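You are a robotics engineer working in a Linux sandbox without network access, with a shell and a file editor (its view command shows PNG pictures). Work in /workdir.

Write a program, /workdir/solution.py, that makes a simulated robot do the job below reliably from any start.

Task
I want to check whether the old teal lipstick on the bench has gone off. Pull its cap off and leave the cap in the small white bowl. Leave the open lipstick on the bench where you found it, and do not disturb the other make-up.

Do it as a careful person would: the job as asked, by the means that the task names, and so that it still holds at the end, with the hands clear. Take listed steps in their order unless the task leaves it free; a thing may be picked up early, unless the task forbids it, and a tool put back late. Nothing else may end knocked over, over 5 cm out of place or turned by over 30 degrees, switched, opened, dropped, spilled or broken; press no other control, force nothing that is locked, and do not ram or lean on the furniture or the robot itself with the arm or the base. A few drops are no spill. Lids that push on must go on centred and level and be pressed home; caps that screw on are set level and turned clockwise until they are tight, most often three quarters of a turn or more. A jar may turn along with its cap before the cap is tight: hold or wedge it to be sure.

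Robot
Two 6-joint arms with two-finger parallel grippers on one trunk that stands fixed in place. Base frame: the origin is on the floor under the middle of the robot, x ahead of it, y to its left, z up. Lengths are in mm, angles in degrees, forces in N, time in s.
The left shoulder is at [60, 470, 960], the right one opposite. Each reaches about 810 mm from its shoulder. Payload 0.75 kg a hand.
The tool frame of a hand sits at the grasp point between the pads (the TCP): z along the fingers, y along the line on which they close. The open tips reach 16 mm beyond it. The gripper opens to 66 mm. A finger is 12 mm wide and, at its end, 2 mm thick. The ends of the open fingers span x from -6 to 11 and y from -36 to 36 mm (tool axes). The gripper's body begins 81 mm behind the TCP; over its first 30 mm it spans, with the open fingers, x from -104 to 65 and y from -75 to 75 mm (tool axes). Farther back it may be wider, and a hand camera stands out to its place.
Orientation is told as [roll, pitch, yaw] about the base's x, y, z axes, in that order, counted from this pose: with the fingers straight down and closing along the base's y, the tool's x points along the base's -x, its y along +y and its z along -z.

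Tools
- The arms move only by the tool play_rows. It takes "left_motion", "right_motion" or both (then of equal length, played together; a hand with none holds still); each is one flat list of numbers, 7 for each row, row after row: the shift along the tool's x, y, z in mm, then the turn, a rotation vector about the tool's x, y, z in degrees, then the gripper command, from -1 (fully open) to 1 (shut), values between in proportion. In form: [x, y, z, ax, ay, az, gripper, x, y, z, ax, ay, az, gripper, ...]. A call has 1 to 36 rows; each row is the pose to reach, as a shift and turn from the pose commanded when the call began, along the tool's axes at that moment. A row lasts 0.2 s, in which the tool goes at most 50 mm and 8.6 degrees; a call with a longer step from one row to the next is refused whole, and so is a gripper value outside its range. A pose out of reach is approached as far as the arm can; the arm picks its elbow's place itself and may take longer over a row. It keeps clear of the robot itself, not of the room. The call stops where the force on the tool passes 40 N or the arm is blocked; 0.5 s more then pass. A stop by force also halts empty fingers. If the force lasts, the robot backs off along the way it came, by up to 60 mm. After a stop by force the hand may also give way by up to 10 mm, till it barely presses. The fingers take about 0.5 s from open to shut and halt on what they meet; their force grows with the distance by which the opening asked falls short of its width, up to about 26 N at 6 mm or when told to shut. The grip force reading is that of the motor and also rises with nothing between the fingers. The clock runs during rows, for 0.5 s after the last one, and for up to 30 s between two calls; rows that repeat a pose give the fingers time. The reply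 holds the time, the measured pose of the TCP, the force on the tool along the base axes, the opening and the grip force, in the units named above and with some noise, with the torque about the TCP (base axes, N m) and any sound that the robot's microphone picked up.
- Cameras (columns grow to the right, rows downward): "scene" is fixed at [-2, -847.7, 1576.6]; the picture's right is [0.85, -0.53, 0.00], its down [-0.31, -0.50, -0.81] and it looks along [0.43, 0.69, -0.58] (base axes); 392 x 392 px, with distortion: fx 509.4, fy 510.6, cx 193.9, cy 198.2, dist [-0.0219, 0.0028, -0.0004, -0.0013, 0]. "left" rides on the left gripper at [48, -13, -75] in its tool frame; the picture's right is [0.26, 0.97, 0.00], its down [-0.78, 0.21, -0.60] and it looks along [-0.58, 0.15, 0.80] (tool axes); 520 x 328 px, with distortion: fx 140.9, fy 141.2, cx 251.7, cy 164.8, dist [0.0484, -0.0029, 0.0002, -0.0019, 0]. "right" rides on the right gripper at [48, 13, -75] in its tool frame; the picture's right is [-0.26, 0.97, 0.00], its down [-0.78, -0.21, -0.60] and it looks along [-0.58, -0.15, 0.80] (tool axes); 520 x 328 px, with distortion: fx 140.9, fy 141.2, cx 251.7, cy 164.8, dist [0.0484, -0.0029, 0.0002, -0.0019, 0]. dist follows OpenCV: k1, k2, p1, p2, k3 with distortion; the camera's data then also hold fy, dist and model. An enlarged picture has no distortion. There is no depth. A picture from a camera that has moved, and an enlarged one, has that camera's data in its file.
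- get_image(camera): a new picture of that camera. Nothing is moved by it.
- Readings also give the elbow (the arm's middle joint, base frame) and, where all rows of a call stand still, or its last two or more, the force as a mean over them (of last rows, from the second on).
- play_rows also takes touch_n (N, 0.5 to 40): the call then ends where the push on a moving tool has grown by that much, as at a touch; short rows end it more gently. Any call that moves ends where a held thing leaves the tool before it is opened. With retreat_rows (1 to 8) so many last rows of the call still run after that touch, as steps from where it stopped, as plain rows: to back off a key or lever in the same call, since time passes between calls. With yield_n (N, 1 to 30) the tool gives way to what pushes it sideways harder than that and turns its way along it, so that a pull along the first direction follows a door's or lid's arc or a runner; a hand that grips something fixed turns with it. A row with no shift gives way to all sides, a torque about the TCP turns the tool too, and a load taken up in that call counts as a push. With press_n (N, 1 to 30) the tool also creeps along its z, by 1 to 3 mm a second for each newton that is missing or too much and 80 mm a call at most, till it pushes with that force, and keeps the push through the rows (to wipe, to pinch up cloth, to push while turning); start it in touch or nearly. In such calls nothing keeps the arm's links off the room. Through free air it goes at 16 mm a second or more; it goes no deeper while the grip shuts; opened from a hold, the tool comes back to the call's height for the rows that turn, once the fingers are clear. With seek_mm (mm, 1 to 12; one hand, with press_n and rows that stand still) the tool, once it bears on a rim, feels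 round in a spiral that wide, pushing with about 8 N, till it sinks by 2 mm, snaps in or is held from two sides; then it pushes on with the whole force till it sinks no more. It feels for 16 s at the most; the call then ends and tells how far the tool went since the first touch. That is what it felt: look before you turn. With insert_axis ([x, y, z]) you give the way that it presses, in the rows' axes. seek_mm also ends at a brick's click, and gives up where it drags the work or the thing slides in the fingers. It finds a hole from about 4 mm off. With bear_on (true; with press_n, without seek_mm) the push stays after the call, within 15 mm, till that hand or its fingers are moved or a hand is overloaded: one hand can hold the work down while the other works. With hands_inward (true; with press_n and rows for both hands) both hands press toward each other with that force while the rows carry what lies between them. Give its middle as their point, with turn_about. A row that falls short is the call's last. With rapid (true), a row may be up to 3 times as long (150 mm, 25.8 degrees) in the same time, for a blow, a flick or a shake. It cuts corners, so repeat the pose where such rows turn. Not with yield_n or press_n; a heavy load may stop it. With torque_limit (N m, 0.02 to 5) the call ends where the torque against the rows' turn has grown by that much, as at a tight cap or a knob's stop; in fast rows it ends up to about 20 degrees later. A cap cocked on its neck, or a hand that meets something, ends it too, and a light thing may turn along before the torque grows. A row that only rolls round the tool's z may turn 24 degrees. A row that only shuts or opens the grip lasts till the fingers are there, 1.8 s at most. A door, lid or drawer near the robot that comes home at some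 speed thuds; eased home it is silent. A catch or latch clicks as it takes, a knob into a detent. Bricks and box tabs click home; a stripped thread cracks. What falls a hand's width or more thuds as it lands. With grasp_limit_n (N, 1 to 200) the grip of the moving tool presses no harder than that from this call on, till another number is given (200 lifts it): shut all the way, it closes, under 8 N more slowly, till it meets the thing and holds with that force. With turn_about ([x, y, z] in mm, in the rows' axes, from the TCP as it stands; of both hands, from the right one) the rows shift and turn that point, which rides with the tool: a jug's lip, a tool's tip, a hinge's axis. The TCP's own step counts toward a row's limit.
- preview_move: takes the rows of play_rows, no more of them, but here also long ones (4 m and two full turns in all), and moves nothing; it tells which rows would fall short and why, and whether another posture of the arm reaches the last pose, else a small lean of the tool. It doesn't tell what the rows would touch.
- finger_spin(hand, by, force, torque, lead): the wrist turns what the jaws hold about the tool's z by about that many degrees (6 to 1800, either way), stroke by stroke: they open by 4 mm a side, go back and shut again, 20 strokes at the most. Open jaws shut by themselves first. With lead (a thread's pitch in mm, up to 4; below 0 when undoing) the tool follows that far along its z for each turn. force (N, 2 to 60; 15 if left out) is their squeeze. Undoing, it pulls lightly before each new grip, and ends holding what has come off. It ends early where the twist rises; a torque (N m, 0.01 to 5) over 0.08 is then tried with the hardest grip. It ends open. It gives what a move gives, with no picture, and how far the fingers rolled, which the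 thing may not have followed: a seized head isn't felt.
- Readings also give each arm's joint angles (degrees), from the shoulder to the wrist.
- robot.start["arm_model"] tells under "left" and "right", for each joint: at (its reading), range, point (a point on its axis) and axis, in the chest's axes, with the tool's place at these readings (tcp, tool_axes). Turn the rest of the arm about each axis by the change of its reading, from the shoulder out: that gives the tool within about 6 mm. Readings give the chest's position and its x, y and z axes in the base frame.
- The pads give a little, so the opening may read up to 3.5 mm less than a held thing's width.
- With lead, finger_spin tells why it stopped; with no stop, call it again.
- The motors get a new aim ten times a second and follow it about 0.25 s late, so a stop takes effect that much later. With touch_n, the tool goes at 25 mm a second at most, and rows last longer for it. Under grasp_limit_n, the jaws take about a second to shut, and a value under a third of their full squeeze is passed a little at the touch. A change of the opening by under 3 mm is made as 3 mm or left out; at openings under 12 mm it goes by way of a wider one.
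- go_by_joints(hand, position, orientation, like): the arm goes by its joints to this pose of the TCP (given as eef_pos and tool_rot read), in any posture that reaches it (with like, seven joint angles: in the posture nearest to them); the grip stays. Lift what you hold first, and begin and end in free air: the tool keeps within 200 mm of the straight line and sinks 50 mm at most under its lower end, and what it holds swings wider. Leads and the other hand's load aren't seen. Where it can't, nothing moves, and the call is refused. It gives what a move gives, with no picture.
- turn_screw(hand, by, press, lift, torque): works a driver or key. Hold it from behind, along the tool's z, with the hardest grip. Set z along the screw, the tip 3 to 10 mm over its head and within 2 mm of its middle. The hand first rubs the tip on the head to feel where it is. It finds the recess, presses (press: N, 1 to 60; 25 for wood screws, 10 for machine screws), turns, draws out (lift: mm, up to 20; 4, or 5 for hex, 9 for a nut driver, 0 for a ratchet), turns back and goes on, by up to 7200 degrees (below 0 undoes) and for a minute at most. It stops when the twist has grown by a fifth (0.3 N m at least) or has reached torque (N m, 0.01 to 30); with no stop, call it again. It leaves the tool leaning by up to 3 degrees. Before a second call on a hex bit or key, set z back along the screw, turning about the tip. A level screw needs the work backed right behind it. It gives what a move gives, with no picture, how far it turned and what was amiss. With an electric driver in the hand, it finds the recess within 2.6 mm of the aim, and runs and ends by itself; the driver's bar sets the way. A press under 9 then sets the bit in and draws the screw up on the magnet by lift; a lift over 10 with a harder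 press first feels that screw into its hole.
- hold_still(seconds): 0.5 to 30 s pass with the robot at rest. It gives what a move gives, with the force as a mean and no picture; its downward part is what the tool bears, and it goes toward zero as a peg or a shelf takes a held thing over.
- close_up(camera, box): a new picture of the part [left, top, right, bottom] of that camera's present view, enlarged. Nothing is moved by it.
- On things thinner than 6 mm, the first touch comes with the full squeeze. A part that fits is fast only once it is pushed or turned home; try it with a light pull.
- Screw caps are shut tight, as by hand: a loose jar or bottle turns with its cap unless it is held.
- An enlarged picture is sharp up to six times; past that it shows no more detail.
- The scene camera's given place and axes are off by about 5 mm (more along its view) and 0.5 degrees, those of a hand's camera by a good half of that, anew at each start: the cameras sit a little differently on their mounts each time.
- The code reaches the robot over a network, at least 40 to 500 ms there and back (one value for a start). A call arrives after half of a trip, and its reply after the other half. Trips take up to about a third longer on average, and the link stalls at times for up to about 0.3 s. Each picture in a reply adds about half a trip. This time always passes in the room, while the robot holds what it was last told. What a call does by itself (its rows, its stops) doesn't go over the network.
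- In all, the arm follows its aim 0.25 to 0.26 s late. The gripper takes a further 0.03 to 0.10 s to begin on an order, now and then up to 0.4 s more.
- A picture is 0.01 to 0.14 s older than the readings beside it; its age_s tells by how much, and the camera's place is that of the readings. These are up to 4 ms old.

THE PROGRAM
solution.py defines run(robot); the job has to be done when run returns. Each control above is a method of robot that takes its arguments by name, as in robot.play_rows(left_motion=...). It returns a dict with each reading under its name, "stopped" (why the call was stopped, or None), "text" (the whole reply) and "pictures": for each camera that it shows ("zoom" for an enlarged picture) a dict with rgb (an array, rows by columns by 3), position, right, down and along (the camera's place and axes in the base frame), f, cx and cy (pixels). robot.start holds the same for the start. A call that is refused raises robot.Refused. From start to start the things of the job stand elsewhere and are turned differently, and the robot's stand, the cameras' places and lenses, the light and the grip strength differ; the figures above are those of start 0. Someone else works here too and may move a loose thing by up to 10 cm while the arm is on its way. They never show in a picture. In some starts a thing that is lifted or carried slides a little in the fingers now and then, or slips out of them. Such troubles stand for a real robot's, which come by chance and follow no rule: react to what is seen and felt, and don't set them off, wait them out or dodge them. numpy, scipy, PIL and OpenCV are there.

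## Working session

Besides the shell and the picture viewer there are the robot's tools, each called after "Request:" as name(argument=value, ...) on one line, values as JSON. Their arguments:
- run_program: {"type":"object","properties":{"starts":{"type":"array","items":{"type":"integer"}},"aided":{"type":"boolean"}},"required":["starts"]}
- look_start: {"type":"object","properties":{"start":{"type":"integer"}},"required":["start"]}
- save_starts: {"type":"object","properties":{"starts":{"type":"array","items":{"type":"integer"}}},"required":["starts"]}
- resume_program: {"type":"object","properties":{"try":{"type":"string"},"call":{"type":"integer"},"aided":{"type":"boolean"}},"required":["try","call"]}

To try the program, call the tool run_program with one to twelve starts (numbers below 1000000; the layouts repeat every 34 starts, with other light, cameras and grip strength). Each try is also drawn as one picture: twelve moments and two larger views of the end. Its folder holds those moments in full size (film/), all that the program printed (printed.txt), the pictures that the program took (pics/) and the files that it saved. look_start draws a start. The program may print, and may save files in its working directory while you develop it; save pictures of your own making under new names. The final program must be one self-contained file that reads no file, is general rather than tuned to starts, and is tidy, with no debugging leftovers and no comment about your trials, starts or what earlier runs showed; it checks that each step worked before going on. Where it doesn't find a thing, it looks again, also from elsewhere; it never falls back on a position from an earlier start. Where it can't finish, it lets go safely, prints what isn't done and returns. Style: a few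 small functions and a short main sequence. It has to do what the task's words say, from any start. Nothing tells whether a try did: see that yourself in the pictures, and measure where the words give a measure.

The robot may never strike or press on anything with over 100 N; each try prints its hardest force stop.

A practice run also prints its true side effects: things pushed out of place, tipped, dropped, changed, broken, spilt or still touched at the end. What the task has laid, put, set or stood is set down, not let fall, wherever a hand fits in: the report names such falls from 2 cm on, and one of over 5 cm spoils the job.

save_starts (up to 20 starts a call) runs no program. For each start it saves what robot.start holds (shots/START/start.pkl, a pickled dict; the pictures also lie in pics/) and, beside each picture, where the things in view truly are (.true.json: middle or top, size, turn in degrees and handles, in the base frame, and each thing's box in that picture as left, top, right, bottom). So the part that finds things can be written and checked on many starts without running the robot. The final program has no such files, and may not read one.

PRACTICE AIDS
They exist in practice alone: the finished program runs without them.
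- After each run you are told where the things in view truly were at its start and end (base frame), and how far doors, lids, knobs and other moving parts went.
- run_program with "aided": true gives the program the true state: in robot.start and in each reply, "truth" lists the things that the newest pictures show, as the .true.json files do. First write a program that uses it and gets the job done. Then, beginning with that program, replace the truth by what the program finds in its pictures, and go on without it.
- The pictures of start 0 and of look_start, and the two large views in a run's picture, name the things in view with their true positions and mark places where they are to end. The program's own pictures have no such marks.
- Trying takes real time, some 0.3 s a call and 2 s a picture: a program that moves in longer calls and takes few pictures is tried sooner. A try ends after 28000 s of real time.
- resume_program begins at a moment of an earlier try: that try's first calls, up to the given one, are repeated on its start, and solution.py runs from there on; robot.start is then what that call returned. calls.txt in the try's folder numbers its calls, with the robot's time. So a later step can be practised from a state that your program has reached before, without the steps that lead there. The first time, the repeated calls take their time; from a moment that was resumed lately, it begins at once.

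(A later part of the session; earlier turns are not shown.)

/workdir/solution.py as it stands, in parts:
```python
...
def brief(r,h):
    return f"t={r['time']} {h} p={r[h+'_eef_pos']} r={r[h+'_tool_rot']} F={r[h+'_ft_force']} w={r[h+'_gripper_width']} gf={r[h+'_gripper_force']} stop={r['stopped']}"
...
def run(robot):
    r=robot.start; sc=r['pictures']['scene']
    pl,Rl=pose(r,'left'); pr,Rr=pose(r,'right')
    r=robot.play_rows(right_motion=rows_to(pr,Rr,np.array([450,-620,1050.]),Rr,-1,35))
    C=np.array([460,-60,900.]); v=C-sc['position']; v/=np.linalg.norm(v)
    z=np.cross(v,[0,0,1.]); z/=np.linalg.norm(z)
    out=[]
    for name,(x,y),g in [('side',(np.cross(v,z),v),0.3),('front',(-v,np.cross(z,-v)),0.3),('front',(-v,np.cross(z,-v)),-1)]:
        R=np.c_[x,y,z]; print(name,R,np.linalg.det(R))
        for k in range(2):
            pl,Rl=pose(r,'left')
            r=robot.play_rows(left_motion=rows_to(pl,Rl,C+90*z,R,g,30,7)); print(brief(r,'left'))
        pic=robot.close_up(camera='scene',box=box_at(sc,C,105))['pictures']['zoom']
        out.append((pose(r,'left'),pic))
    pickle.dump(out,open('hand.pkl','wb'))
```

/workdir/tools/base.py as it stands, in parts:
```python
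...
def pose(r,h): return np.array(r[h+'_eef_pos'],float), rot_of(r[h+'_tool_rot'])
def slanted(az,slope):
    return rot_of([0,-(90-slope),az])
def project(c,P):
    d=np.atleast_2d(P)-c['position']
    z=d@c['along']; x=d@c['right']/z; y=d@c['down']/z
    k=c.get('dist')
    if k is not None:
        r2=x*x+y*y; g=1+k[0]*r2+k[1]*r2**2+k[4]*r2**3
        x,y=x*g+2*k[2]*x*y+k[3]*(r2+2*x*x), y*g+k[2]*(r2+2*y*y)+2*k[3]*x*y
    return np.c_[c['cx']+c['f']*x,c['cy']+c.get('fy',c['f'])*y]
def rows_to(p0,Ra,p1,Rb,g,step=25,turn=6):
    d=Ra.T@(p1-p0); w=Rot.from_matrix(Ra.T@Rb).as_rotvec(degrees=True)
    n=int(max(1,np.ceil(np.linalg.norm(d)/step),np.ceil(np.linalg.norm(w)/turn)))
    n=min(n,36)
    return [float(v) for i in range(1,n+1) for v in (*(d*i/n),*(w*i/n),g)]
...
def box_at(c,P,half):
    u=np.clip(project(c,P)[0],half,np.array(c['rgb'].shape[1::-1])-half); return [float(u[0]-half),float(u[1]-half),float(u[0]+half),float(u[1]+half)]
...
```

Request:
run_program(starts=[2])

```text
start 2: the program ran to its end; ended at 13 s after 10 calls; force stops 0; side effects: none; picture: runs/007_start2/film.png
truly, at the start (base frame, mm): lipstick middle [530.0, -7.0, 749.0], turned -45.0 degrees; small bowl middle [569.0, -181.0, 756.0], turned 179.0 degrees; lipstick cap middle [530.0, -7.0, 787.0], turned -45.0 degrees; lipstick middle [523.0, 129.0, 744.0], turned -111.0 degrees; lipstick middle [523.0, 184.0, 745.0], turned -7.0 degrees; lipstick cap middle [527.0, 221.0, 745.0], turned -7.0 degrees; lipstick cap middle [558.0, 115.0, 744.0], turned -111.0 degrees
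truly, at the end (base frame, mm): lipstick middle [530.0, -7.0, 749.0], turned -45.0 degrees; small bowl middle [569.0, -181.0, 756.0], turned 179.0 degrees; lipstick cap middle [530.0, -7.0, 787.0], turned -45.0 degrees; lipstick middle [624.0, 69.0, 745.0], turned -64.0 degrees; lip gloss middle [757.0, -45.0, 743.0], turned -72.0 degrees; lipstick cap middle [558.0, 115.0, 744.0], turned -111.0 degrees; lipstick cap middle [658.0, 86.0, 745.0], turned -64.0 degrees; lipstick middle [523.0, 129.0, 744.0], turned -111.0 degrees; lip gloss cap middle [779.0, -38.0, 743.0], turned -72.0 degrees; lipstick cap middle [751.0, 85.0, 745.0], turned -173.0 degrees; liquid lipstick cap middle [823.0, -124.0, 743.0], turned -21.0 degrees; lipstick middle [523.0, 184.0, 745.0], turned -7.0 degrees; lipstick middle [747.0, 122.0, 745.0], turned -173.0 degrees; lip gloss middle [837.0, 10.0, 743.0], turned -115.0 degrees; lipstick cap middle [527.0, 221.0, 745.0], turned -7.0 degrees; right bench drawer middle [783.0, -232.0, 631.0], slid to 0.0 (shut 0.0, open 320.0)
truly, parts that move: right bench drawer slides from 0 (shut) to 320 (open) mm: 0 at the start, 0 to 0 on the way, 0 at the end
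side [[-0.27340633  0.41778954  0.86642996]
 [-0.47444039  0.72498773 -0.49929862]
 [-0.83675283 -0.54758077  0.        ]] 0.9999999999999999
t=7.0 left p=[536.3, -106.1, 899.9] r=[-88.9, -56.5, 58.8] F=[-13.2, 19.9, 7.3] w=22.8 gf=0.0 stop=None
t=7.8 left p=[537.6, -106.0, 900.0] r=[-89.9, -56.7, 60.0] F=[-13.0, 18.2, 8.4] w=22.8 gf=0.1 stop=None
front [[-0.41778954 -0.27340633  0.86642996]
 [-0.72498773 -0.47444039 -0.49929862]
 [ 0.54758077 -0.83675283  0.        ]] 1.0
t=9.1 left p=[540.2, -105.9, 901.9] r=[-90.2, -50.5, 60.9] F=[-14.6, 20.7, 7.1] w=22.8 gf=0.0 stop=None
t=9.9 left p=[540.7, -106.5, 902.3] r=[-90.2, -49.4, 61.0] F=[-14.6, 21.6, 7.6] w=22.8 gf=0.0 stop=None
front [[-0.41778954 -0.27340633  0.86642996]
 [-0.72498773 -0.47444039 -0.49929862]
 [ 0.54758077 -0.83675283  0.        ]] 1.0
t=11.9 left p=[542.8, -105.8, 904.6] r=[-89.7, -47.4, 61.4] F=[-13.1, 18.6, 4.8] w=65.8 gf=0.0 stop=None
t=12.8 left p=[542.7, -107.2, 905.7] r=[-89.3, -46.6, 60.9] F=[-13.0, 18.9, 4.8] w=65.8 gf=0.1 stop=None
```

```bash
cd /workdir; cat > tools/handview.py <<'E'
import sys; sys.path.insert(0,'tools')
from base import *
import glob
d=pickle.load(open(sorted(glob.glob('runs/*/hand.pkl'))[-1],'rb'))
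ims=[]
for i,((p,R),c) in enumerate(d):
    # rectify on tool plane
    zs=np.arange(-260,40,1/3.); a=np.arange(-130,130,1/3.)
    Z,A=np.meshgrid(zs,a)
    P=p+Z.reshape(-1,1)*R[:,2]+A.reshape(-1,1)*R[:,0 if i==0 else 1]
    u=project(c,P).reshape(*Z.shape,2).astype('f4')
    im=cv2.remap(c['rgb'],u[...,0],u[...,1],cv2.INTER_CUBIC)
    im=(255*(im/255.)**0.6).astype('u1')
    for z in range(-260,40,20):
        cv2.line(im,((z+260)*3,0),((z+260)*3,800),(255,0,0) if z==0 else (0,120,255),1); cv2.putText(im,str(z),((z+260)*3+2,12),0,0.4,(255,0,0))
    for x in range(-120,130,20):
        cv2.line(im,(0,(x+130)*3),(900,(x+130)*3),(255,0,0) if x==0 else (0,120,255),1); cv2.putText(im,str(x),(2,(x+130)*3-2),0,0.4,(255,0,0))
    ims.append(im)
cv2.imwrite('view/a.png',np.vstack([np.hstack(ims[:2]),np.hstack([ims[2],ims[2]*0])])[...,::-1])
E
python3 tools/handview.py
```

```text
(no output)
```

View /workdir/view/a.png

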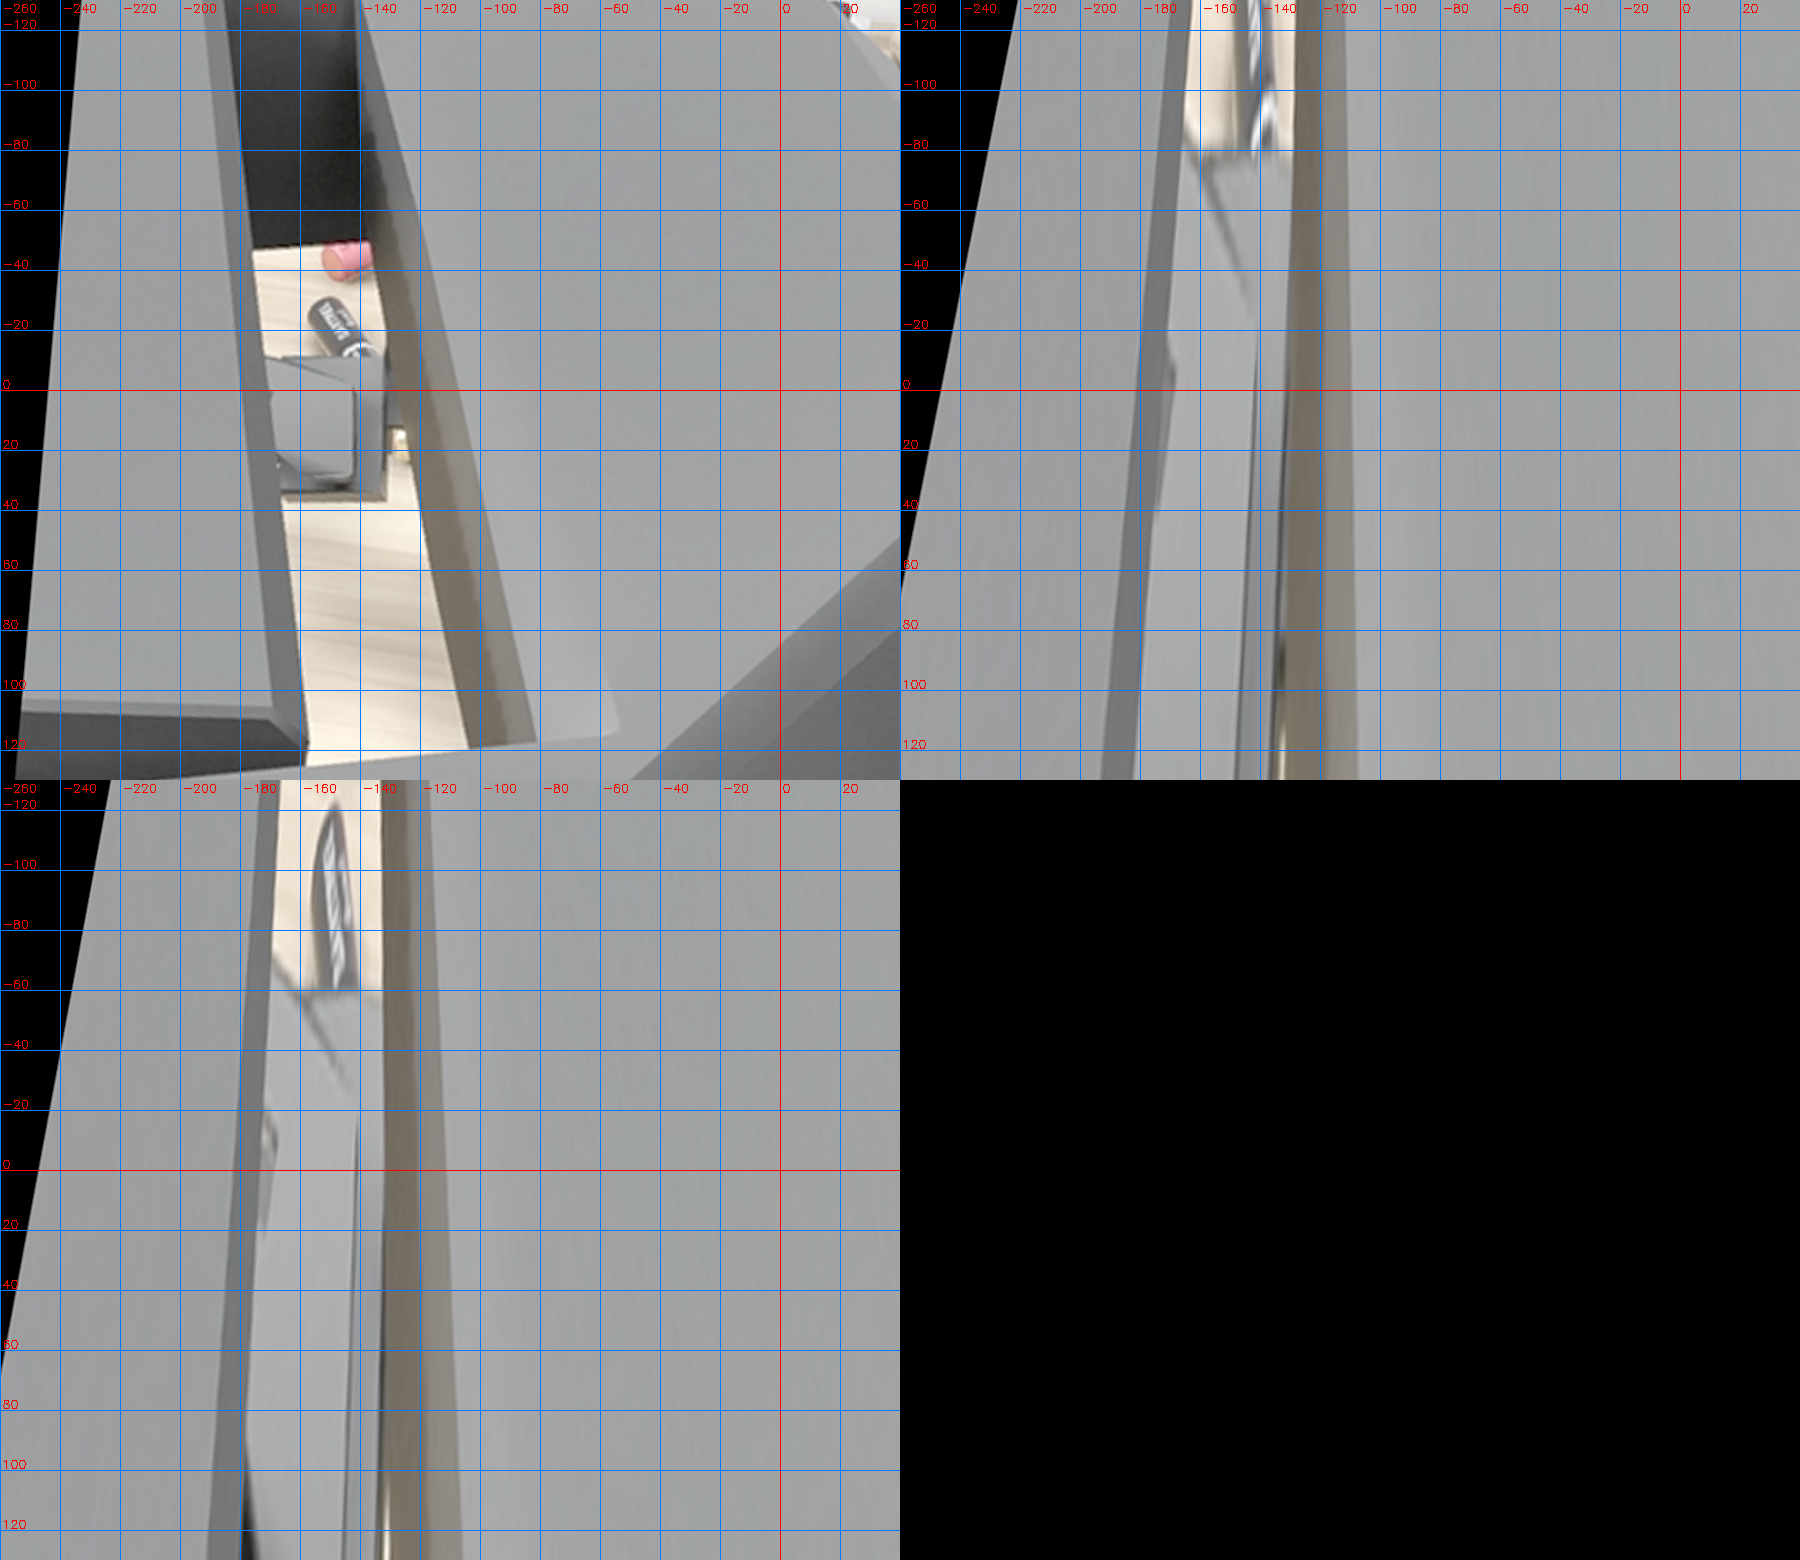

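```bash
cd /workdir; python3 - <<'E'
s=open('solution.py').read()
s=s.replace("np.array([450,-620,1050.])","pr+[-70,30,40]")
s=s.replace("print(brief(r,'left'))","print(brief(r,'left'),r['left_joint angles'],[l for l in r['text'].split('\\n') if not l.startswith(('left_','right_','chest','time'))])")
s=s.replace("('front',(-v,np.cross(z,-v)),0.3),('front',(-v,np.cross(z,-v)),-1)","('front',(v,np.cross(z,v)),0.3),('front',(v,np.cross(z,v)),-1)")
s=s.replace("[460,-60,900.]","[490,-70,900.]")
open('solution.py','w').write(s)
E
```

```text
(no output)
```

Request:
run_program(starts=[2], aided=true)

```text
start 2: the program ran to its end; ended at 13 s after 10 calls; force stops 0; side effects: none; picture: runs/008_start2/film.png
truly, at the start (base frame, mm): lipstick middle [530.0, -7.0, 749.0], turned -45.0 degrees; small bowl middle [569.0, -181.0, 756.0], turned 179.0 degrees; lipstick cap middle [530.0, -7.0, 787.0], turned -45.0 degrees; lipstick middle [523.0, 129.0, 744.0], turned -111.0 degrees; lipstick middle [523.0, 184.0, 745.0], turned -7.0 degrees; lipstick cap middle [527.0, 221.0, 745.0], turned -7.0 degrees; lipstick cap middle [558.0, 115.0, 744.0], turned -111.0 degrees
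truly, at the end (base frame, mm): lipstick middle [530.0, -7.0, 749.0], turned -45.0 degrees; small bowl middle [569.0, -181.0, 756.0], turned 179.0 degrees; lipstick cap middle [530.0, -7.0, 787.0], turned -45.0 degrees; lipstick middle [624.0, 69.0, 745.0], turned -64.0 degrees; lip gloss middle [757.0, -45.0, 743.0], turned -72.0 degrees; lipstick cap middle [658.0, 86.0, 745.0], turned -64.0 degrees; lipstick cap middle [558.0, 115.0, 744.0], turned -111.0 degrees; lipstick middle [523.0, 129.0, 744.0], turned -111.0 degrees; liquid lipstick middle [814.0, -145.0, 743.0], turned -21.0 degrees; lip gloss cap middle [779.0, -38.0, 743.0], turned -72.0 degrees; liquid lipstick cap middle [823.0, -124.0, 743.0], turned -21.0 degrees; lipstick cap middle [751.0, 85.0, 745.0], turned -173.0 degrees; lip gloss middle [837.0, 10.0, 743.0], turned -115.0 degrees; lipstick middle [747.0, 122.0, 745.0], turned -173.0 degrees; lipstick middle [523.0, 184.0, 745.0], turned -7.0 degrees; right bench drawer middle [783.0, -232.0, 631.0], slid to 0.0 (shut 0.0, open 320.0)
truly, parts that move: right bench drawer slides from 0 (shut) to 320 (open) mm: 0 at the start, 0 to 0 on the way, 0 at the end
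side [[-0.29313979  0.45276914  0.84206245]
 [-0.45764024  0.70684834 -0.53938004]
 [-0.83942508 -0.54347542  0.        ]] 1.0
t=4.9 left p=[562.1, -118.2, 901.2] r=[-87.5, -56.7, 54.9] F=[-16.0, 19.5, 8.4] w=22.8 gf=0.0 stop=None [55.1, 69.9, 0.0, 39.9, -127.6, 28.3, 165.0] ['left hand out of reach, approached as far as the arm can: row 14 (row 14: joint 2 at its end (1 is at the shoulder); short by 3.0 mm and 1.0 degrees)', "left joints allow a turn about the tool's z of: [340.0, -10.0]"]
t=5.7 left p=[563.0, -117.6, 901.2] r=[-88.4, -56.9, 55.9] F=[-16.1, 19.4, 8.4] w=22.8 gf=0.1 stop=None [55.1, 70.3, 0.0, 39.3, -127.8, 28.8, 164.9] ['left hand out of reach, approached as far as the arm can: row 1 (row 1: joint 2 at its end (1 is at the shoulder); short by 4.0 mm and 1.0 degrees)', "left joints allow a turn about the tool's z of: [340.0, -10.0]"]
front [[ 0.45276914  0.29313979  0.84206245]
 [ 0.70684834  0.45764024 -0.53938004]
 [-0.54347542  0.83942508  0.        ]] 1.0
t=8.2 left p=[563.5, -117.1, 903.9] r=[90.8, -71.5, -123.4] F=[2.0, -4.0, 2.7] w=22.8 gf=0.0 stop=None [55.0, 70.5, 0.0, 39.1, -129.5, 29.6, 114.8] ['left hand out of reach, approached as far as the arm can: row 8 (row 8: joint 2 at its end (1 is at the shoulder); short by 2.0 mm and 3.0 degrees)', "left joints allow a turn about the tool's z of: [290.0, -60.0]"]
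t=10.0 left p=[564.6, -116.3, 901.0] r=[89.8, -39.3, -122.7] F=[-7.1, 7.2, 5.4] w=22.8 gf=0.0 stop=None [54.8, 70.5, 0.0, 39.4, -129.8, 29.3, 83.0] ['left hand out of reach, approached as far as the arm can: row 6 (row 6: joint 2 at its end (1 is at the shoulder); short by 3.0 mm and 6.0 degrees)', "left joints allow a turn about the tool's z of: [250.0, -90.0]"]
front [[ 0.45276914  0.29313979  0.84206245]
 [ 0.70684834  0.45764024 -0.53938004]
 [-0.54347542  0.83942508  0.        ]] 1.0
t=11.7 left p=[565.0, -115.8, 900.2] r=[89.6, -35.7, -122.4] F=[2.9, -3.7, 2.1] w=65.8 gf=0.1 stop=None [54.8, 70.6, 0.0, 39.4, -129.3, 29.3, 79.0] ['left hand out of reach, approached as far as the arm can: row 1 (row 1: joint 2 at its end (1 is at the shoulder); short by 3.0 mm and 3.0 degrees)', "left joints allow a turn about the tool's z of: [250.0, -90.0]"]
t=12.5 left p=[565.0, -115.7, 899.8] r=[89.6, -34.7, -122.4] F=[4.9, -7.6, 1.2] w=65.8 gf=0.1 stop=None [54.8, 70.6, 0.0, 39.4, -129.4, 29.3, 78.0] ["left joints allow a turn about the tool's z of: [250.0, -90.0]"]
```

```bash
cd /workdir; python3 tools/handview.py
```

```text
(no output)
```

View /workdir/view/a.png

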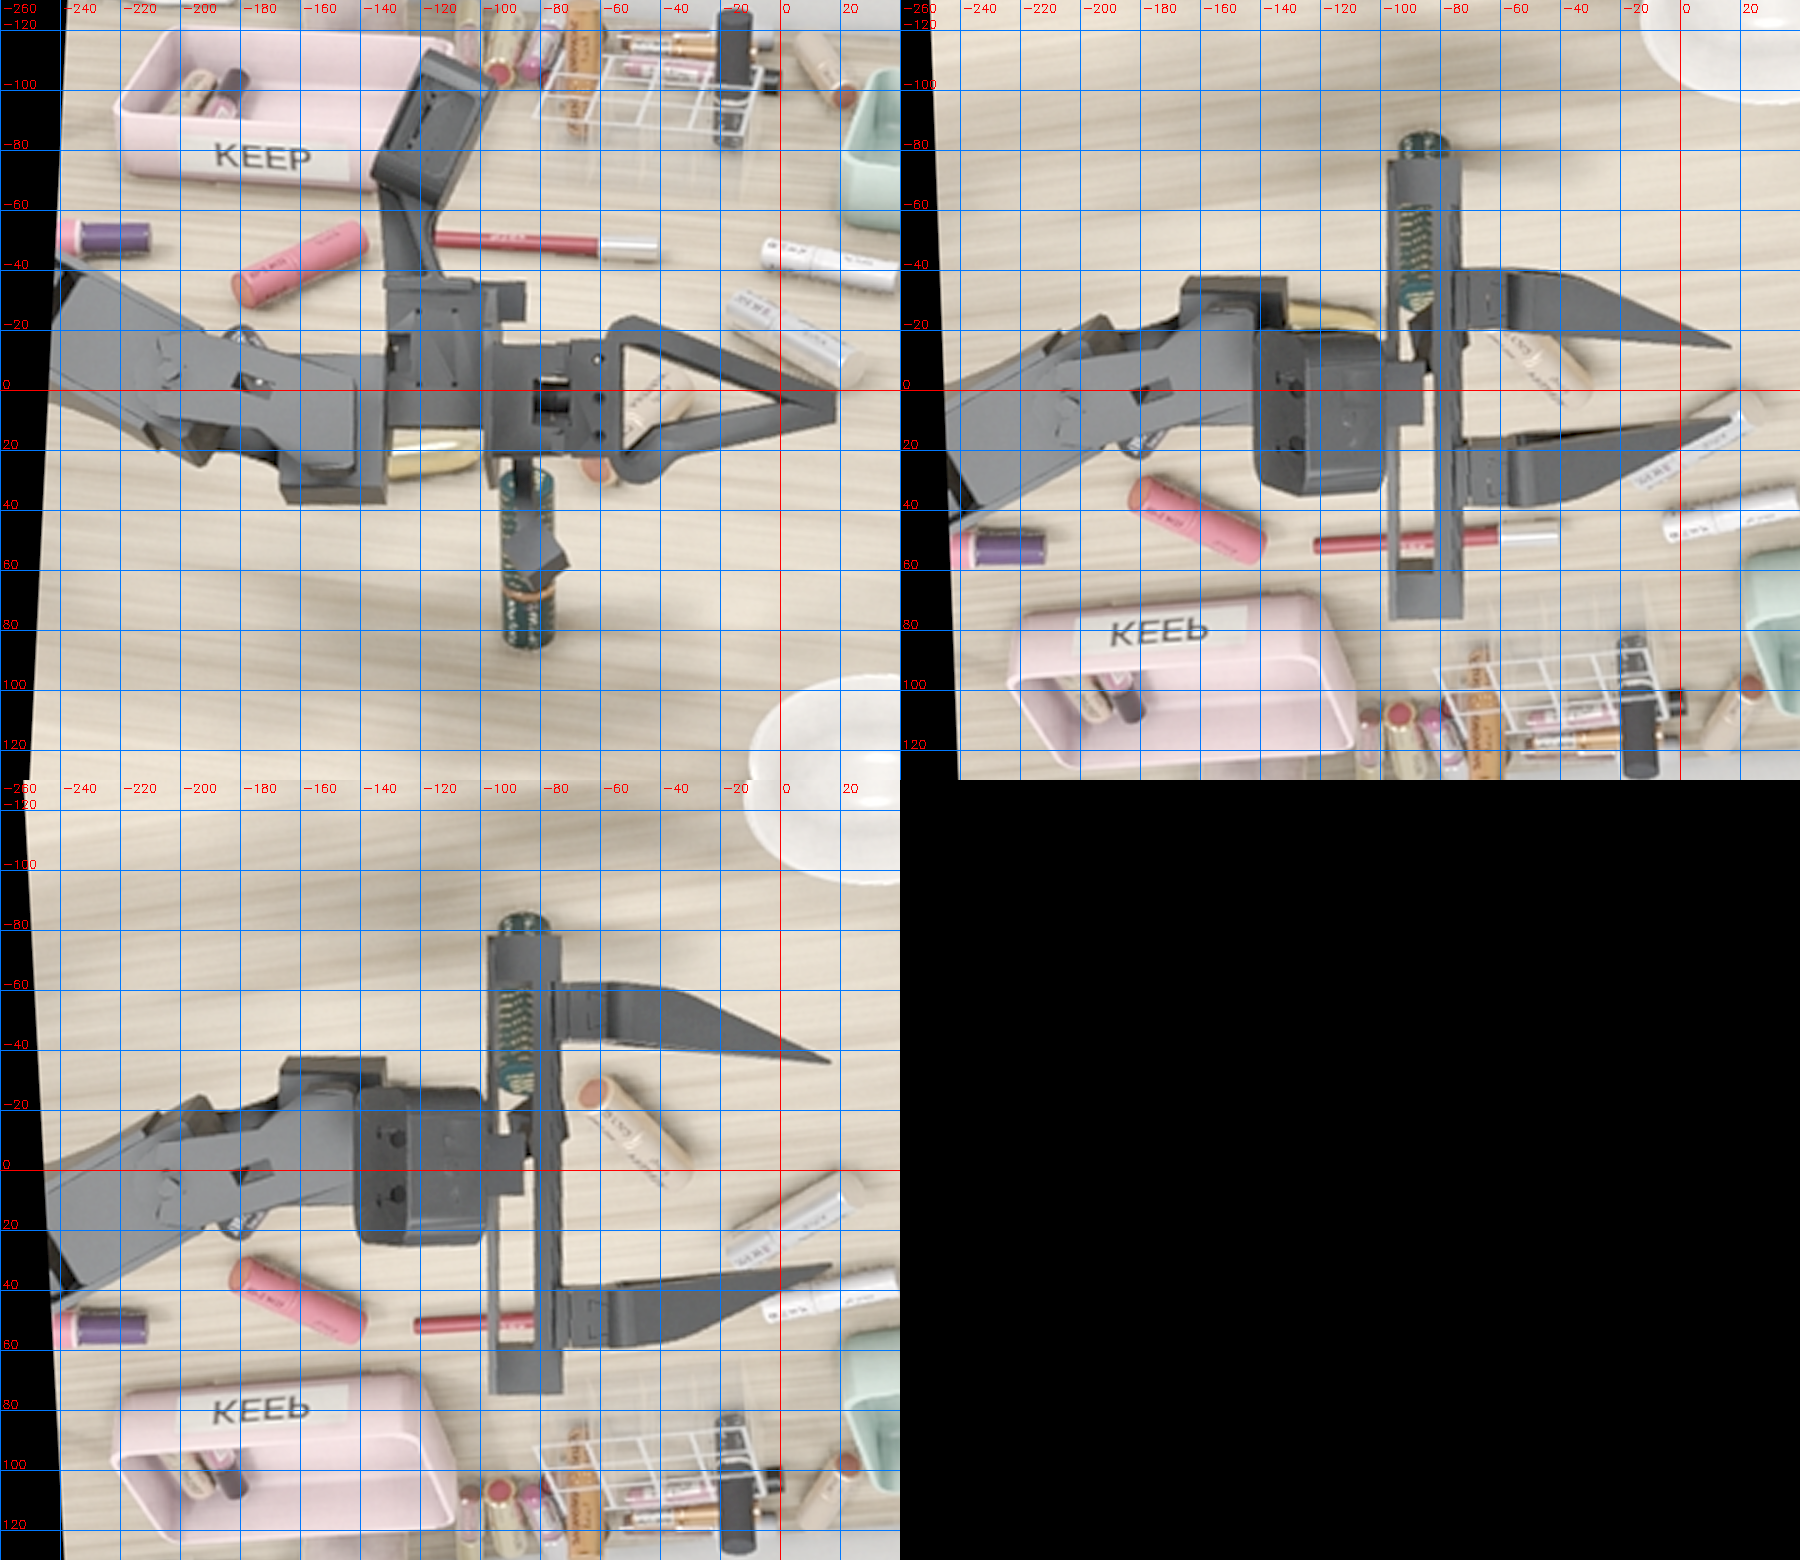

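```bash
cd /workdir; cat > tools/geom.py <<'E'
import sys; sys.path.insert(0,'tools')
from base import *
from scipy.spatial import cKDTree
def box(x0,x1,y0,y1,z0,z1,s=5):
    g=[np.linspace(a,b,max(2,int((b-a)/s)+1)) for a,b in((x0,x1),(y0,y1),(z0,z1))]
    P=np.stack(np.meshgrid(*g),-1).reshape(-1,3)
    m=(P[:,0]==x0)|(P[:,0]==x1)|(P[:,1]==y0)|(P[:,1]==y1)|(P[:,2]==z0)|(P[:,2]==z1)
    return P[m]
def hand(side,w=22,fingers=True):
    parts=[box(-18,20,-76,76,-98,-73),box(18,30,-40,40,-99,-94),box(-39,12,-23,23,-132,-97),box(-38,-23,-10,10,-97,-85),box(-65,-37,-15,15,-135,-113),box(-30,38,-30,30,-215,-132),
       box(40,65,-13*side-11,-13*side+11,-92,-70),box(20,42,-13*side-4,-13*side+4,-89,-82)]
    D=box(-22,23,-22,22,-25,0); a=np.radians(25)
    parts.append(np.c_[-82.5+D[:,0]*np.cos(a)+D[:,2]*np.sin(a),D[:,1],-104.6-D[:,0]*np.sin(a)+D[:,2]*np.cos(a)])
    for z in np.arange(-73,17 if fingers else -30,3):
        x0=np.interp(z,[-73,-55,-48,16],[-18,-20,-27,-4]);x1=np.interp(z,[-73,-55,-47,-35,16],[20,25,28,20,8])
        y0=w/2+np.interp(z,[-73,16],[8,0]);y1=w/2+np.interp(z,[-73,-35,16],[28,27,2])
        for s in(-1,1):
            B=box(x0,x1,y0,y1,z,z+.01); B[:,1]*=s; parts.append(B)
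    return np.vstack(parts)
def joints(side,p,R):
    W=p-199.7*R[:,2]-np.array([60,470*side,960]); rho=np.hypot(W[0],W[1]); d=np.hypot(rho,W[2])
    l1,l2=305.9,300
    if d>l1+l2: return 99,0,d
    el=np.arctan2(W[2],rho)+np.arccos((l1**2+d*d-l2**2)/(2*l1*d))
    q2=90-np.degrees(el)-11.31
    E=np.array([W[0]/rho*l1*np.cos(el),W[1]/rho*l1*np.cos(el),l1*np.sin(el)])
    f=(W-E)/l2
    return q2,np.degrees(np.arccos(f@R[:,2])),d
if __name__=='__main__':
    print(joints(1,np.array([502.7,51.8,821.7]),slanted(-68,45)))
    HL,HR=hand(1,fingers=False),hand(-1,40,fingers=False)
    for L in ([530,-7,735.],[570,20,735.],[495,-42,735.]):
      L=np.array(L);print(L)
      for azl,sl,azr,sr in [(-68,45,68,40),(-45,45,45,40),(-55,45,55,40),(-55,40,55,35),(-60,40,60,40),(-68,45,68,30),(-68,45,68,50),(-68,45,68,60),(-68,38,68,40),(-68,38,68,50),(-80,45,80,40),(-75,40,75,35),(-55,45,55,20),(-60,40,60,35),(-60,40,60,55),(-70,40,60,35),(-70,35,60,35)]:
        A=slanted(azl,sl);B=slanted(azr,sr);pl=L+[0,0,15]-7*A[:,2];pr=L+[0,0,60]-4*B[:,2]
        a=HL@A.T+pl;b=HR@B.T+pr
        d,i=cKDTree(a).query(b);k=d.argmin()
        print((azl,sl,azr,sr),'clr %.0f'%d.min(),HL[i[k]].round(),HR[k].round(),'low %.0f %.0f'%(a[HL[:,2]<-60,2].min()-735,b[HR[:,2]<-60,2].min()-735),np.round(joints(1,pl,A)),np.round(joints(-1,pr,B)))
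E
python3 tools/geom.py
```

```text
(np.float64(41.816514766114835), np.float64(24.965112826889662), np.float64(484.2313108033454))
[530.  -7. 735.]
(-68, 45, 68, 40) clr 18 [-113.  -22. -118.] [-98.  22. -97.] low 23 58 [ 59.  25. 541.] [ 52.  25. 521.]
(-45, 45, 45, 40) clr 0 [-18. -39. -70.] [  8.  42. -40.] low 23 58 [ 56.   8. 527.] [ 49.   2. 505.]
(-55, 45, 55, 40) clr 5 [-26. -38. -49.] [  8.  35. -31.] low 23 58 [ 57.  13. 530.] [ 50.  11. 508.]
(-55, 40, 55, 35) clr 7 [-26. -38. -49.] [  8.  40. -31.] low 15 49 [ 57.  10. 520.] [ 50.  12. 499.]
(-60, 40, 60, 40) clr 13 [-26. -38. -46.] [  8.  40. -31.] low 15 58 [ 57.  15. 524.] [ 51.  16. 512.]
(-68, 45, 68, 30) clr 18 [-26. -38. -46.] [ -4.  40. -31.] low 23 41 [ 59.  25. 541.] [ 53.  28. 507.]
(-68, 45, 68, 50) clr 12 [-113.  -22. -118.] [ -75.   22. -108.] low 23 75 [ 59.  25. 541.] [ 53.  31. 542.]
(-68, 45, 68, 60) clr 4 [-105.  -22. -100.] [-39.  18. -97.] low 23 92 [ 59.  25. 541.] [ 57.  45. 568.]
(-68, 38, 68, 40) clr 24 [-26. -38. -46.] [ -4.  45. -31.] low 11 58 [ 59.  23. 530.] [ 52.  25. 521.]
(-68, 38, 68, 50) clr 21 [-113.  -11. -118.] [-98.  22. -97.] low 11 75 [ 59.  23. 530.] [ 53.  31. 542.]
(-80, 45, 80, 40) clr 22 [-113.  -22. -118.] [-102.   22.  -95.] low 23 58 [ 63.  37. 559.] [ 56.  38. 541.]
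(-75, 40, 75, 35) clr 31 [-26. -38. -46.] [ -9.  45. -31.] low 15 49 [ 61.  30. 543.] [ 54.  32. 525.]
(-55, 45, 55, 20) clr 4 [-26. -38. -49.] [ -4.  35. -31.] low 23 24 [ 57.  13. 530.] [ 53.  31. 482.]
(-60, 40, 60, 35) clr 12 [-26. -38. -49.] [  2.  40. -31.] low 15 49 [ 57.  15. 524.] [ 51.  17. 503.]
(-60, 40, 60, 55) clr 14 [-113.  -11. -118.] [ -75.   22. -108.] low 15 83 [ 57.  15. 524.] [ 54.  33. 548.]
(-70, 40, 60, 35) clr 18 [-26. -38. -46.] [  2.  45. -31.] low 15 49 [ 59.  25. 535.] [ 51.  17. 503.]
(-70, 35, 60, 35) clr 22 [-26. -38. -46.] [  2.  45. -31.] low 6 49 [ 60.  26. 528.] [ 51.  17. 503.]
[570.  20. 735.]
(-68, 45, 68, 40) clr 18 [-113.  -22. -118.] [-98.  22. -97.] low 23 58 [ 62.  30. 557.] [ 62.  31. 569.]
(-45, 45, 45, 40) clr 0 [-18. -39. -70.] [  8.  42. -40.] low 23 58 [ 58.  11. 538.] [ 58.  12. 552.]
(-55, 45, 55, 40) clr 5 [-26. -38. -49.] [  8.  35. -31.] low 23 58 [ 59.  18. 543.] [ 59.  17. 556.]
(-55, 40, 55, 35) clr 7 [-26. -38. -49.] [  8.  40. -31.] low 15 49 [ 59.  14. 533.] [ 58.  13. 547.]
(-60, 40, 60, 40) clr 13 [-26. -38. -46.] [  8.  40. -31.] low 15 58 [ 60.  19. 538.] [ 60.  22. 560.]
(-68, 45, 68, 30) clr 18 [-26. -38. -46.] [ -4.  40. -31.] low 23 41 [ 62.  30. 557.] [ 62.  27. 555.]
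(-68, 45, 68, 50) clr 12 [-113.  -22. -118.] [ -75.   22. -108.] low 23 75 [ 62.  30. 557.] [ 67.  43. 590.]
(-68, 45, 68, 60) clr 4 [-105.  -22. -100.] [-39.  18. -97.] low 23 92 [ 62.  30. 557.] [ 99.   0. 616.]
(-68, 38, 68, 40) clr 24 [-26. -38. -46.] [ -4.  45. -31.] low 11 58 [ 62.  28. 546.] [ 62.  31. 569.]
(-68, 38, 68, 50) clr 21 [-113.  -11. -118.] [-98.  22. -97.] low 11 75 [ 62.  28. 546.] [ 67.  43. 590.]
(-80, 45, 80, 40) clr 22 [-113.  -22. -118.] [-102.   22.  -95.] low 23 58 [ 67.  44. 577.] [ 69.  45. 589.]
(-75, 40, 75, 35) clr 31 [-26. -38. -46.] [ -9.  45. -31.] low 15 49 [ 65.  36. 561.] [ 65.  36. 573.]
(-55, 45, 55, 20) clr 4 [-26. -38. -49.] [ -4.  35. -31.] low 23 24 [ 59.  18. 543.] [ 60.  24. 529.]
(-60, 40, 60, 35) clr 12 [-26. -38. -49.] [  2.  40. -31.] low 15 49 [ 60.  19. 538.] [ 59.  18. 551.]
(-60, 40, 60, 55) clr 14 [-113.  -11. -118.] [ -75.   22. -108.] low 15 83 [ 60.  19. 538.] [ 68.  47. 596.]
(-70, 40, 60, 35) clr 18 [-26. -38. -46.] [  2.  45. -31.] low 15 49 [ 63.  30. 552.] [ 59.  18. 551.]
(-70, 35, 60, 35) clr 22 [-26. -38. -46.] [  2.  45. -31.] low 6 49 [ 63.  30. 545.] [ 59.  18. 551.]
[495. -42. 735.]
(-68, 45, 68, 40) clr 18 [-113.  -22. -118.] [-98.  22. -97.] low 23 58 [ 59.  21. 539.] [ 45.  23. 472.]
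(-45, 45, 45, 40) clr 0 [-18. -39. -70.] [  8.  42. -40.] low 23 58 [ 57.  10. 530.] [ 42.   6. 455.]
(-55, 45, 55, 40) clr 5 [-26. -38. -49.] [  8.  35. -31.] low 23 58 [ 57.  10. 530.] [ 43.  12. 459.]
(-55, 40, 55, 35) clr 7 [-26. -38. -49.] [  8.  40. -31.] low 15 49 [ 57.   5. 520.] [ 43.  17. 450.]
(-60, 40, 60, 40) clr 13 [-26. -38. -46.] [  8.  40. -31.] low 15 58 [ 57.  10. 523.] [ 43.  16. 463.]
(-68, 45, 68, 30) clr 18 [-26. -38. -46.] [ -4.  40. -31.] low 23 41 [ 59.  21. 539.] [ 46.  31. 458.]
(-68, 45, 68, 50) clr 12 [-113.  -22. -118.] [ -75.   22. -108.] low 23 75 [ 59.  21. 539.] [ 45.  25. 493.]
(-68, 45, 68, 60) clr 4 [-105.  -22. -100.] [-39.  18. -97.] low 23 92 [ 59.  21. 539.] [ 47.  35. 519.]
(-68, 38, 68, 40) clr 24 [-26. -38. -46.] [ -4.  45. -31.] low 11 58 [ 58.  19. 526.] [ 45.  23. 472.]
(-68, 38, 68, 50) clr 21 [-113.  -11. -118.] [-98.  22. -97.] low 11 75 [ 58.  19. 526.] [ 45.  25. 493.]
(-80, 45, 80, 40) clr 22 [-113.  -22. -118.] [-102.   22.  -95.] low 23 58 [ 62.  33. 554.] [ 47.  35. 493.]
(-75, 40, 75, 35) clr 31 [-26. -38. -46.] [ -9.  45. -31.] low 15 49 [ 60.  26. 539.] [ 47.  32. 476.]
(-55, 45, 55, 20) clr 4 [-26. -38. -49.] [ -4.  35. -31.] low 23 24 [ 57.  10. 530.] [ 48.  39. 434.]
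(-60, 40, 60, 35) clr 12 [-26. -38. -49.] [  2.  40. -31.] low 15 49 [ 57.  10. 523.] [ 44.  20. 454.]
(-60, 40, 60, 55) clr 14 [-113.  -11. -118.] [ -75.   22. -108.] low 15 83 [ 57.  10. 523.] [ 44.  24. 499.]
(-70, 40, 60, 35) clr 18 [-26. -38. -46.] [  2.  45. -31.] low 15 49 [ 59.  21. 532.] [ 44.  20. 454.]
(-70, 35, 60, 35) clr 22 [-26. -38. -46.] [  2.  45. -31.] low 6 49 [ 59.  22. 524.] [ 44.  20. 454.]
```

```bash
cd /workdir; cat > tools/geom2.py <<'E'
from geom import *
def fing(w):
    parts=[]
    for z in np.arange(-55,16.1,1):
        x0=np.interp(z,[-73,-55,-48,16],[-18,-22,-27,-2.5]);x1=np.interp(z,[-73,-55,-47,-35,16],[20,25,28,19,8.5])
        y0=w/2+np.interp(z,[-73,16],[8,0]);y1=w/2+np.interp(z,[-73,-35,16],[28,27,2])
        for s in(-1,1):
            B=box(x0,x1,y0,y1,z,z+.01,1.2); B[:,1]*=s; parts.append(B)
    return np.vstack(parts)
def place(az,s,u,low):
    A=slanted(az,s); h=np.array([np.cos(np.radians(az)),np.sin(np.radians(az)),0])
    # lower tip corner (8.5,0,16) sits u beyond the axis, low above bench
    return A,h*u+[0,0,low]-A@[8.5,0,16]
FL=fing(20);HL,HR=hand(1,fingers=False),hand(-1,40,fingers=False)
for azl,sl,ul,azr,sr,ur,lr in [(-75,45,0,75,40,0,42),(-75,45,0,75,40,0,52),(-75,45,0,75,40,0,58),(-75,45,-2,75,40,0,55),(-75,42,-1,75,38,0,55),(-75,42,-1,75,38,3,55),(-85,45,0,85,40,0,55),(-65,45,0,65,40,0,55),(-75,45,0,75,33,0,55),(-75,45,3,75,40,3,55),(-75,40,0,75,35,0,56)]:
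    A,pl=place(azl,sl,ul,4);B,pr=place(azr,sr,ur,lr)
    T=cKDTree(FL@A.T+pl)
    a=HL@A.T+pl;b=HR@B.T+pr
    print((azl,sl,ul,azr,sr,ur,lr),pl.round(),pr.round(),[round(T.query(fing(w)@B.T+pr)[0].min(),1) for w in (20,30,40,50,66)],'body %.0f'%cKDTree(a).query(b)[0].min(),'low %.0f %.0f'%(a[HL[:,2]<-60,2].min(),b[HR[:,2]<-60,2].min()))
E
python3 tools/geom2.py
```

```text
(-75, 45, 0, 75, 40, 0, 42) [-1.  5. 21.] [-2. -7. 59.] [np.float64(1.4), np.float64(0.1), np.float64(0.0), np.float64(0.1), np.float64(0.1)] body 18 low 25 54
(-75, 45, 0, 75, 40, 0, 52) [-1.  5. 21.] [-2. -7. 69.] [np.float64(4.9), np.float64(1.0), np.float64(0.1), np.float64(0.1), np.float64(0.0)] body 26 low 25 64
(-75, 45, 0, 75, 40, 0, 58) [-1.  5. 21.] [-2. -7. 75.] [np.float64(7.2), np.float64(3.3), np.float64(0.2), np.float64(0.2), np.float64(0.1)] body 32 low 25 70
(-75, 45, -2, 75, 40, 0, 55) [-2.  7. 21.] [-2. -7. 72.] [np.float64(7.6), np.float64(3.7), np.float64(0.5), np.float64(0.2), np.float64(0.1)] body 30 low 25 67
(-75, 42, -1, 75, 38, 0, 55) [-2.  7. 21.] [-2. -7. 72.] [np.float64(9.1), np.float64(5.7), np.float64(2.8), np.float64(0.6), np.float64(0.2)] body 37 low 20 63
(-75, 42, -1, 75, 38, 3, 55) [-2.  7. 21.] [-1. -4. 72.] [np.float64(7.8), np.float64(3.9), np.float64(0.7), np.float64(0.1), np.float64(0.2)] body 36 low 20 63
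(-85, 45, 0, 85, 40, 0, 55) [-0.  5. 21.] [-1. -7. 72.] [np.float64(6.9), np.float64(4.9), np.float64(4.1), np.float64(3.4), np.float64(2.0)] body 33 low 25 67
(-65, 45, 0, 65, 40, 0, 55) [-2.  5. 21.] [-3. -6. 72.] [np.float64(4.2), np.float64(0.2), np.float64(0.1), np.float64(0.0), np.float64(0.0)] body 23 low 25 67
(-75, 45, 0, 75, 33, 0, 55) [-1.  5. 21.] [-2. -8. 71.] [np.float64(6.1), np.float64(2.5), np.float64(0.4), np.float64(0.1), np.float64(0.0)] body 36 low 25 54
(-75, 45, 3, 75, 40, 3, 55) [-1.  2. 21.] [-1. -4. 72.] [np.float64(3.1), np.float64(0.2), np.float64(0.1), np.float64(0.1), np.float64(0.0)] body 27 low 25 67
(-75, 40, 0, 75, 35, 0, 56) [-2.  7. 21.] [-2. -8. 72.] [np.float64(10.3), np.float64(7.4), np.float64(5.0), np.float64(2.8), np.float64(0.2)] body 41 low 16 59
```

```bash
cd /workdir; cat > tools/exp1.py <<'E'
class Bot:
    def __init__(s,robot):
        s.robot=robot; s.r=robot.start; s.g={'left':-1,'right':-1}; s.log=[]; s.truth=robot.start['truth']
    def play(s,**k):
        s.r=s.robot.play_rows(**k)
        ex=[l for l in s.r['text'].split('\n') if not l.startswith(('left_','right_','chest','time','left joints','right joints'))]
        for h in ('left','right'):
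            if h+'_motion' in k: print('  ',brief(s.r,h),ex or '')
        return s.r
    def go(s,h,p,R,w=None,step=25,rep=1,**k):
        if w is not None: s.g[h]=1-w/33.
        for i in range(rep):
            p0,Ra=pose(s.r,h)
            if i and np.linalg.norm(p-p0)<0.8: break
            s.play(**{h+'_motion':rows_to(p0,Ra,p,R,s.g[h],step)},**k)
        print('   err',(pose(s.r,h)[0]-p).round(1))
    def grip(s,h,w,**k):
        s.g[h]=1-w/33.; s.play(**{h+'_motion':[0,0,0,0,0,0,s.g[h]]*3},**k)
    def pic(s,tag,cam,box=None):
        z=s.robot.close_up(camera=cam,box=box) if box else s.robot.get_image(camera=cam)
        c=z['pictures']['zoom' if box else cam]
        s.log.append(dict(tag=tag,cam=cam,pic=c,truth=z.get('truth'),r={k:v for k,v in s.r.items() if k not in('pictures','truth')}))
        pickle.dump(s.log,open('log.pkl','wb'))
        t=[(t['name'],t['centre'],t['tilt'],t['size'],t['foot_top_z']) for t in z.get('truth',[]) if t.get('size',[0])[0]==22]
        print('PIC',tag,cam,t)
        return c
def place(az,s,u,low):
    A=slanted(az,s); h=np.array([np.cos(np.radians(az)),np.sin(np.radians(az)),0])
    return A,h*u+[0,0,low]-A@[8.5,0,16]
def run(robot):
    b=Bot(robot)
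    T={t['name']:t for t in b.truth if t.get('tilt')==0}
    L=np.array(T['lipstick']['centre'])-[0,0,14]; Bw=np.array(T['small bowl']['centre'])-[0,0,21]
    A,pl=place(-80,42,0,5); B,pr=place(80,37,0,57); pl+=L; pr+=L
    sc=robot.start['pictures']['scene']
    HB=[150,70,360,200]
    b.go('left',pl-70*A[:,2]+[0,0,60],A)
    b.go('right',pr-70*B[:,2]+[0,0,40],B)
    b.pic('far','left');b.pic('far','right')
    b.go('right',pr-45*B[:,2],B)
    c=b.pic('near','right',HB)
    b.go('right',pr-80*B[:,2],B)
    b.go('left',pl-45*A[:,2],A,rep=2)
    c=b.pic('near','left',HB)
    t=[t for t in b.log[-1]['truth'] if t['name']=='lipstick' and t['tilt']==0][0]
    if np.linalg.norm(np.array(t['centre'][:2])-L[:2])>3: print('MOVED',t); return
    b.go('left',pl,A,step=8,rep=3)
    b.pic('at','left',HB)
    b.grip('left',0)
    b.pic('shut','left',HB)
    b.go('right',pr-40*B[:,2],B,w=44,rep=2)
    b.pic('near2','right',HB)
    b.go('right',pr,B,step=8,rep=3)
    b.pic('at','right',HB)
    b.grip('right',0)
    b.pic('shut','right',HB); b.pic('shut','scene',box_at(sc,L+[0,0,50],40))
    for k in range(9):
        up=pose(b.r,'right')[1].T@[0,0,1.]
        b.play(right_motion=[v for i in range(1,4) for v in (*(up*2*i),0,0,0,1)])
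        b.pic('pull%d'%k,'left',HB)
    b.pic('off','right',HB); b.pic('off','scene',box_at(sc,L+[0,0,50],50))
E
cat tools/base.py tools/exp1.py > solution.py
```

```text
(no output)
```

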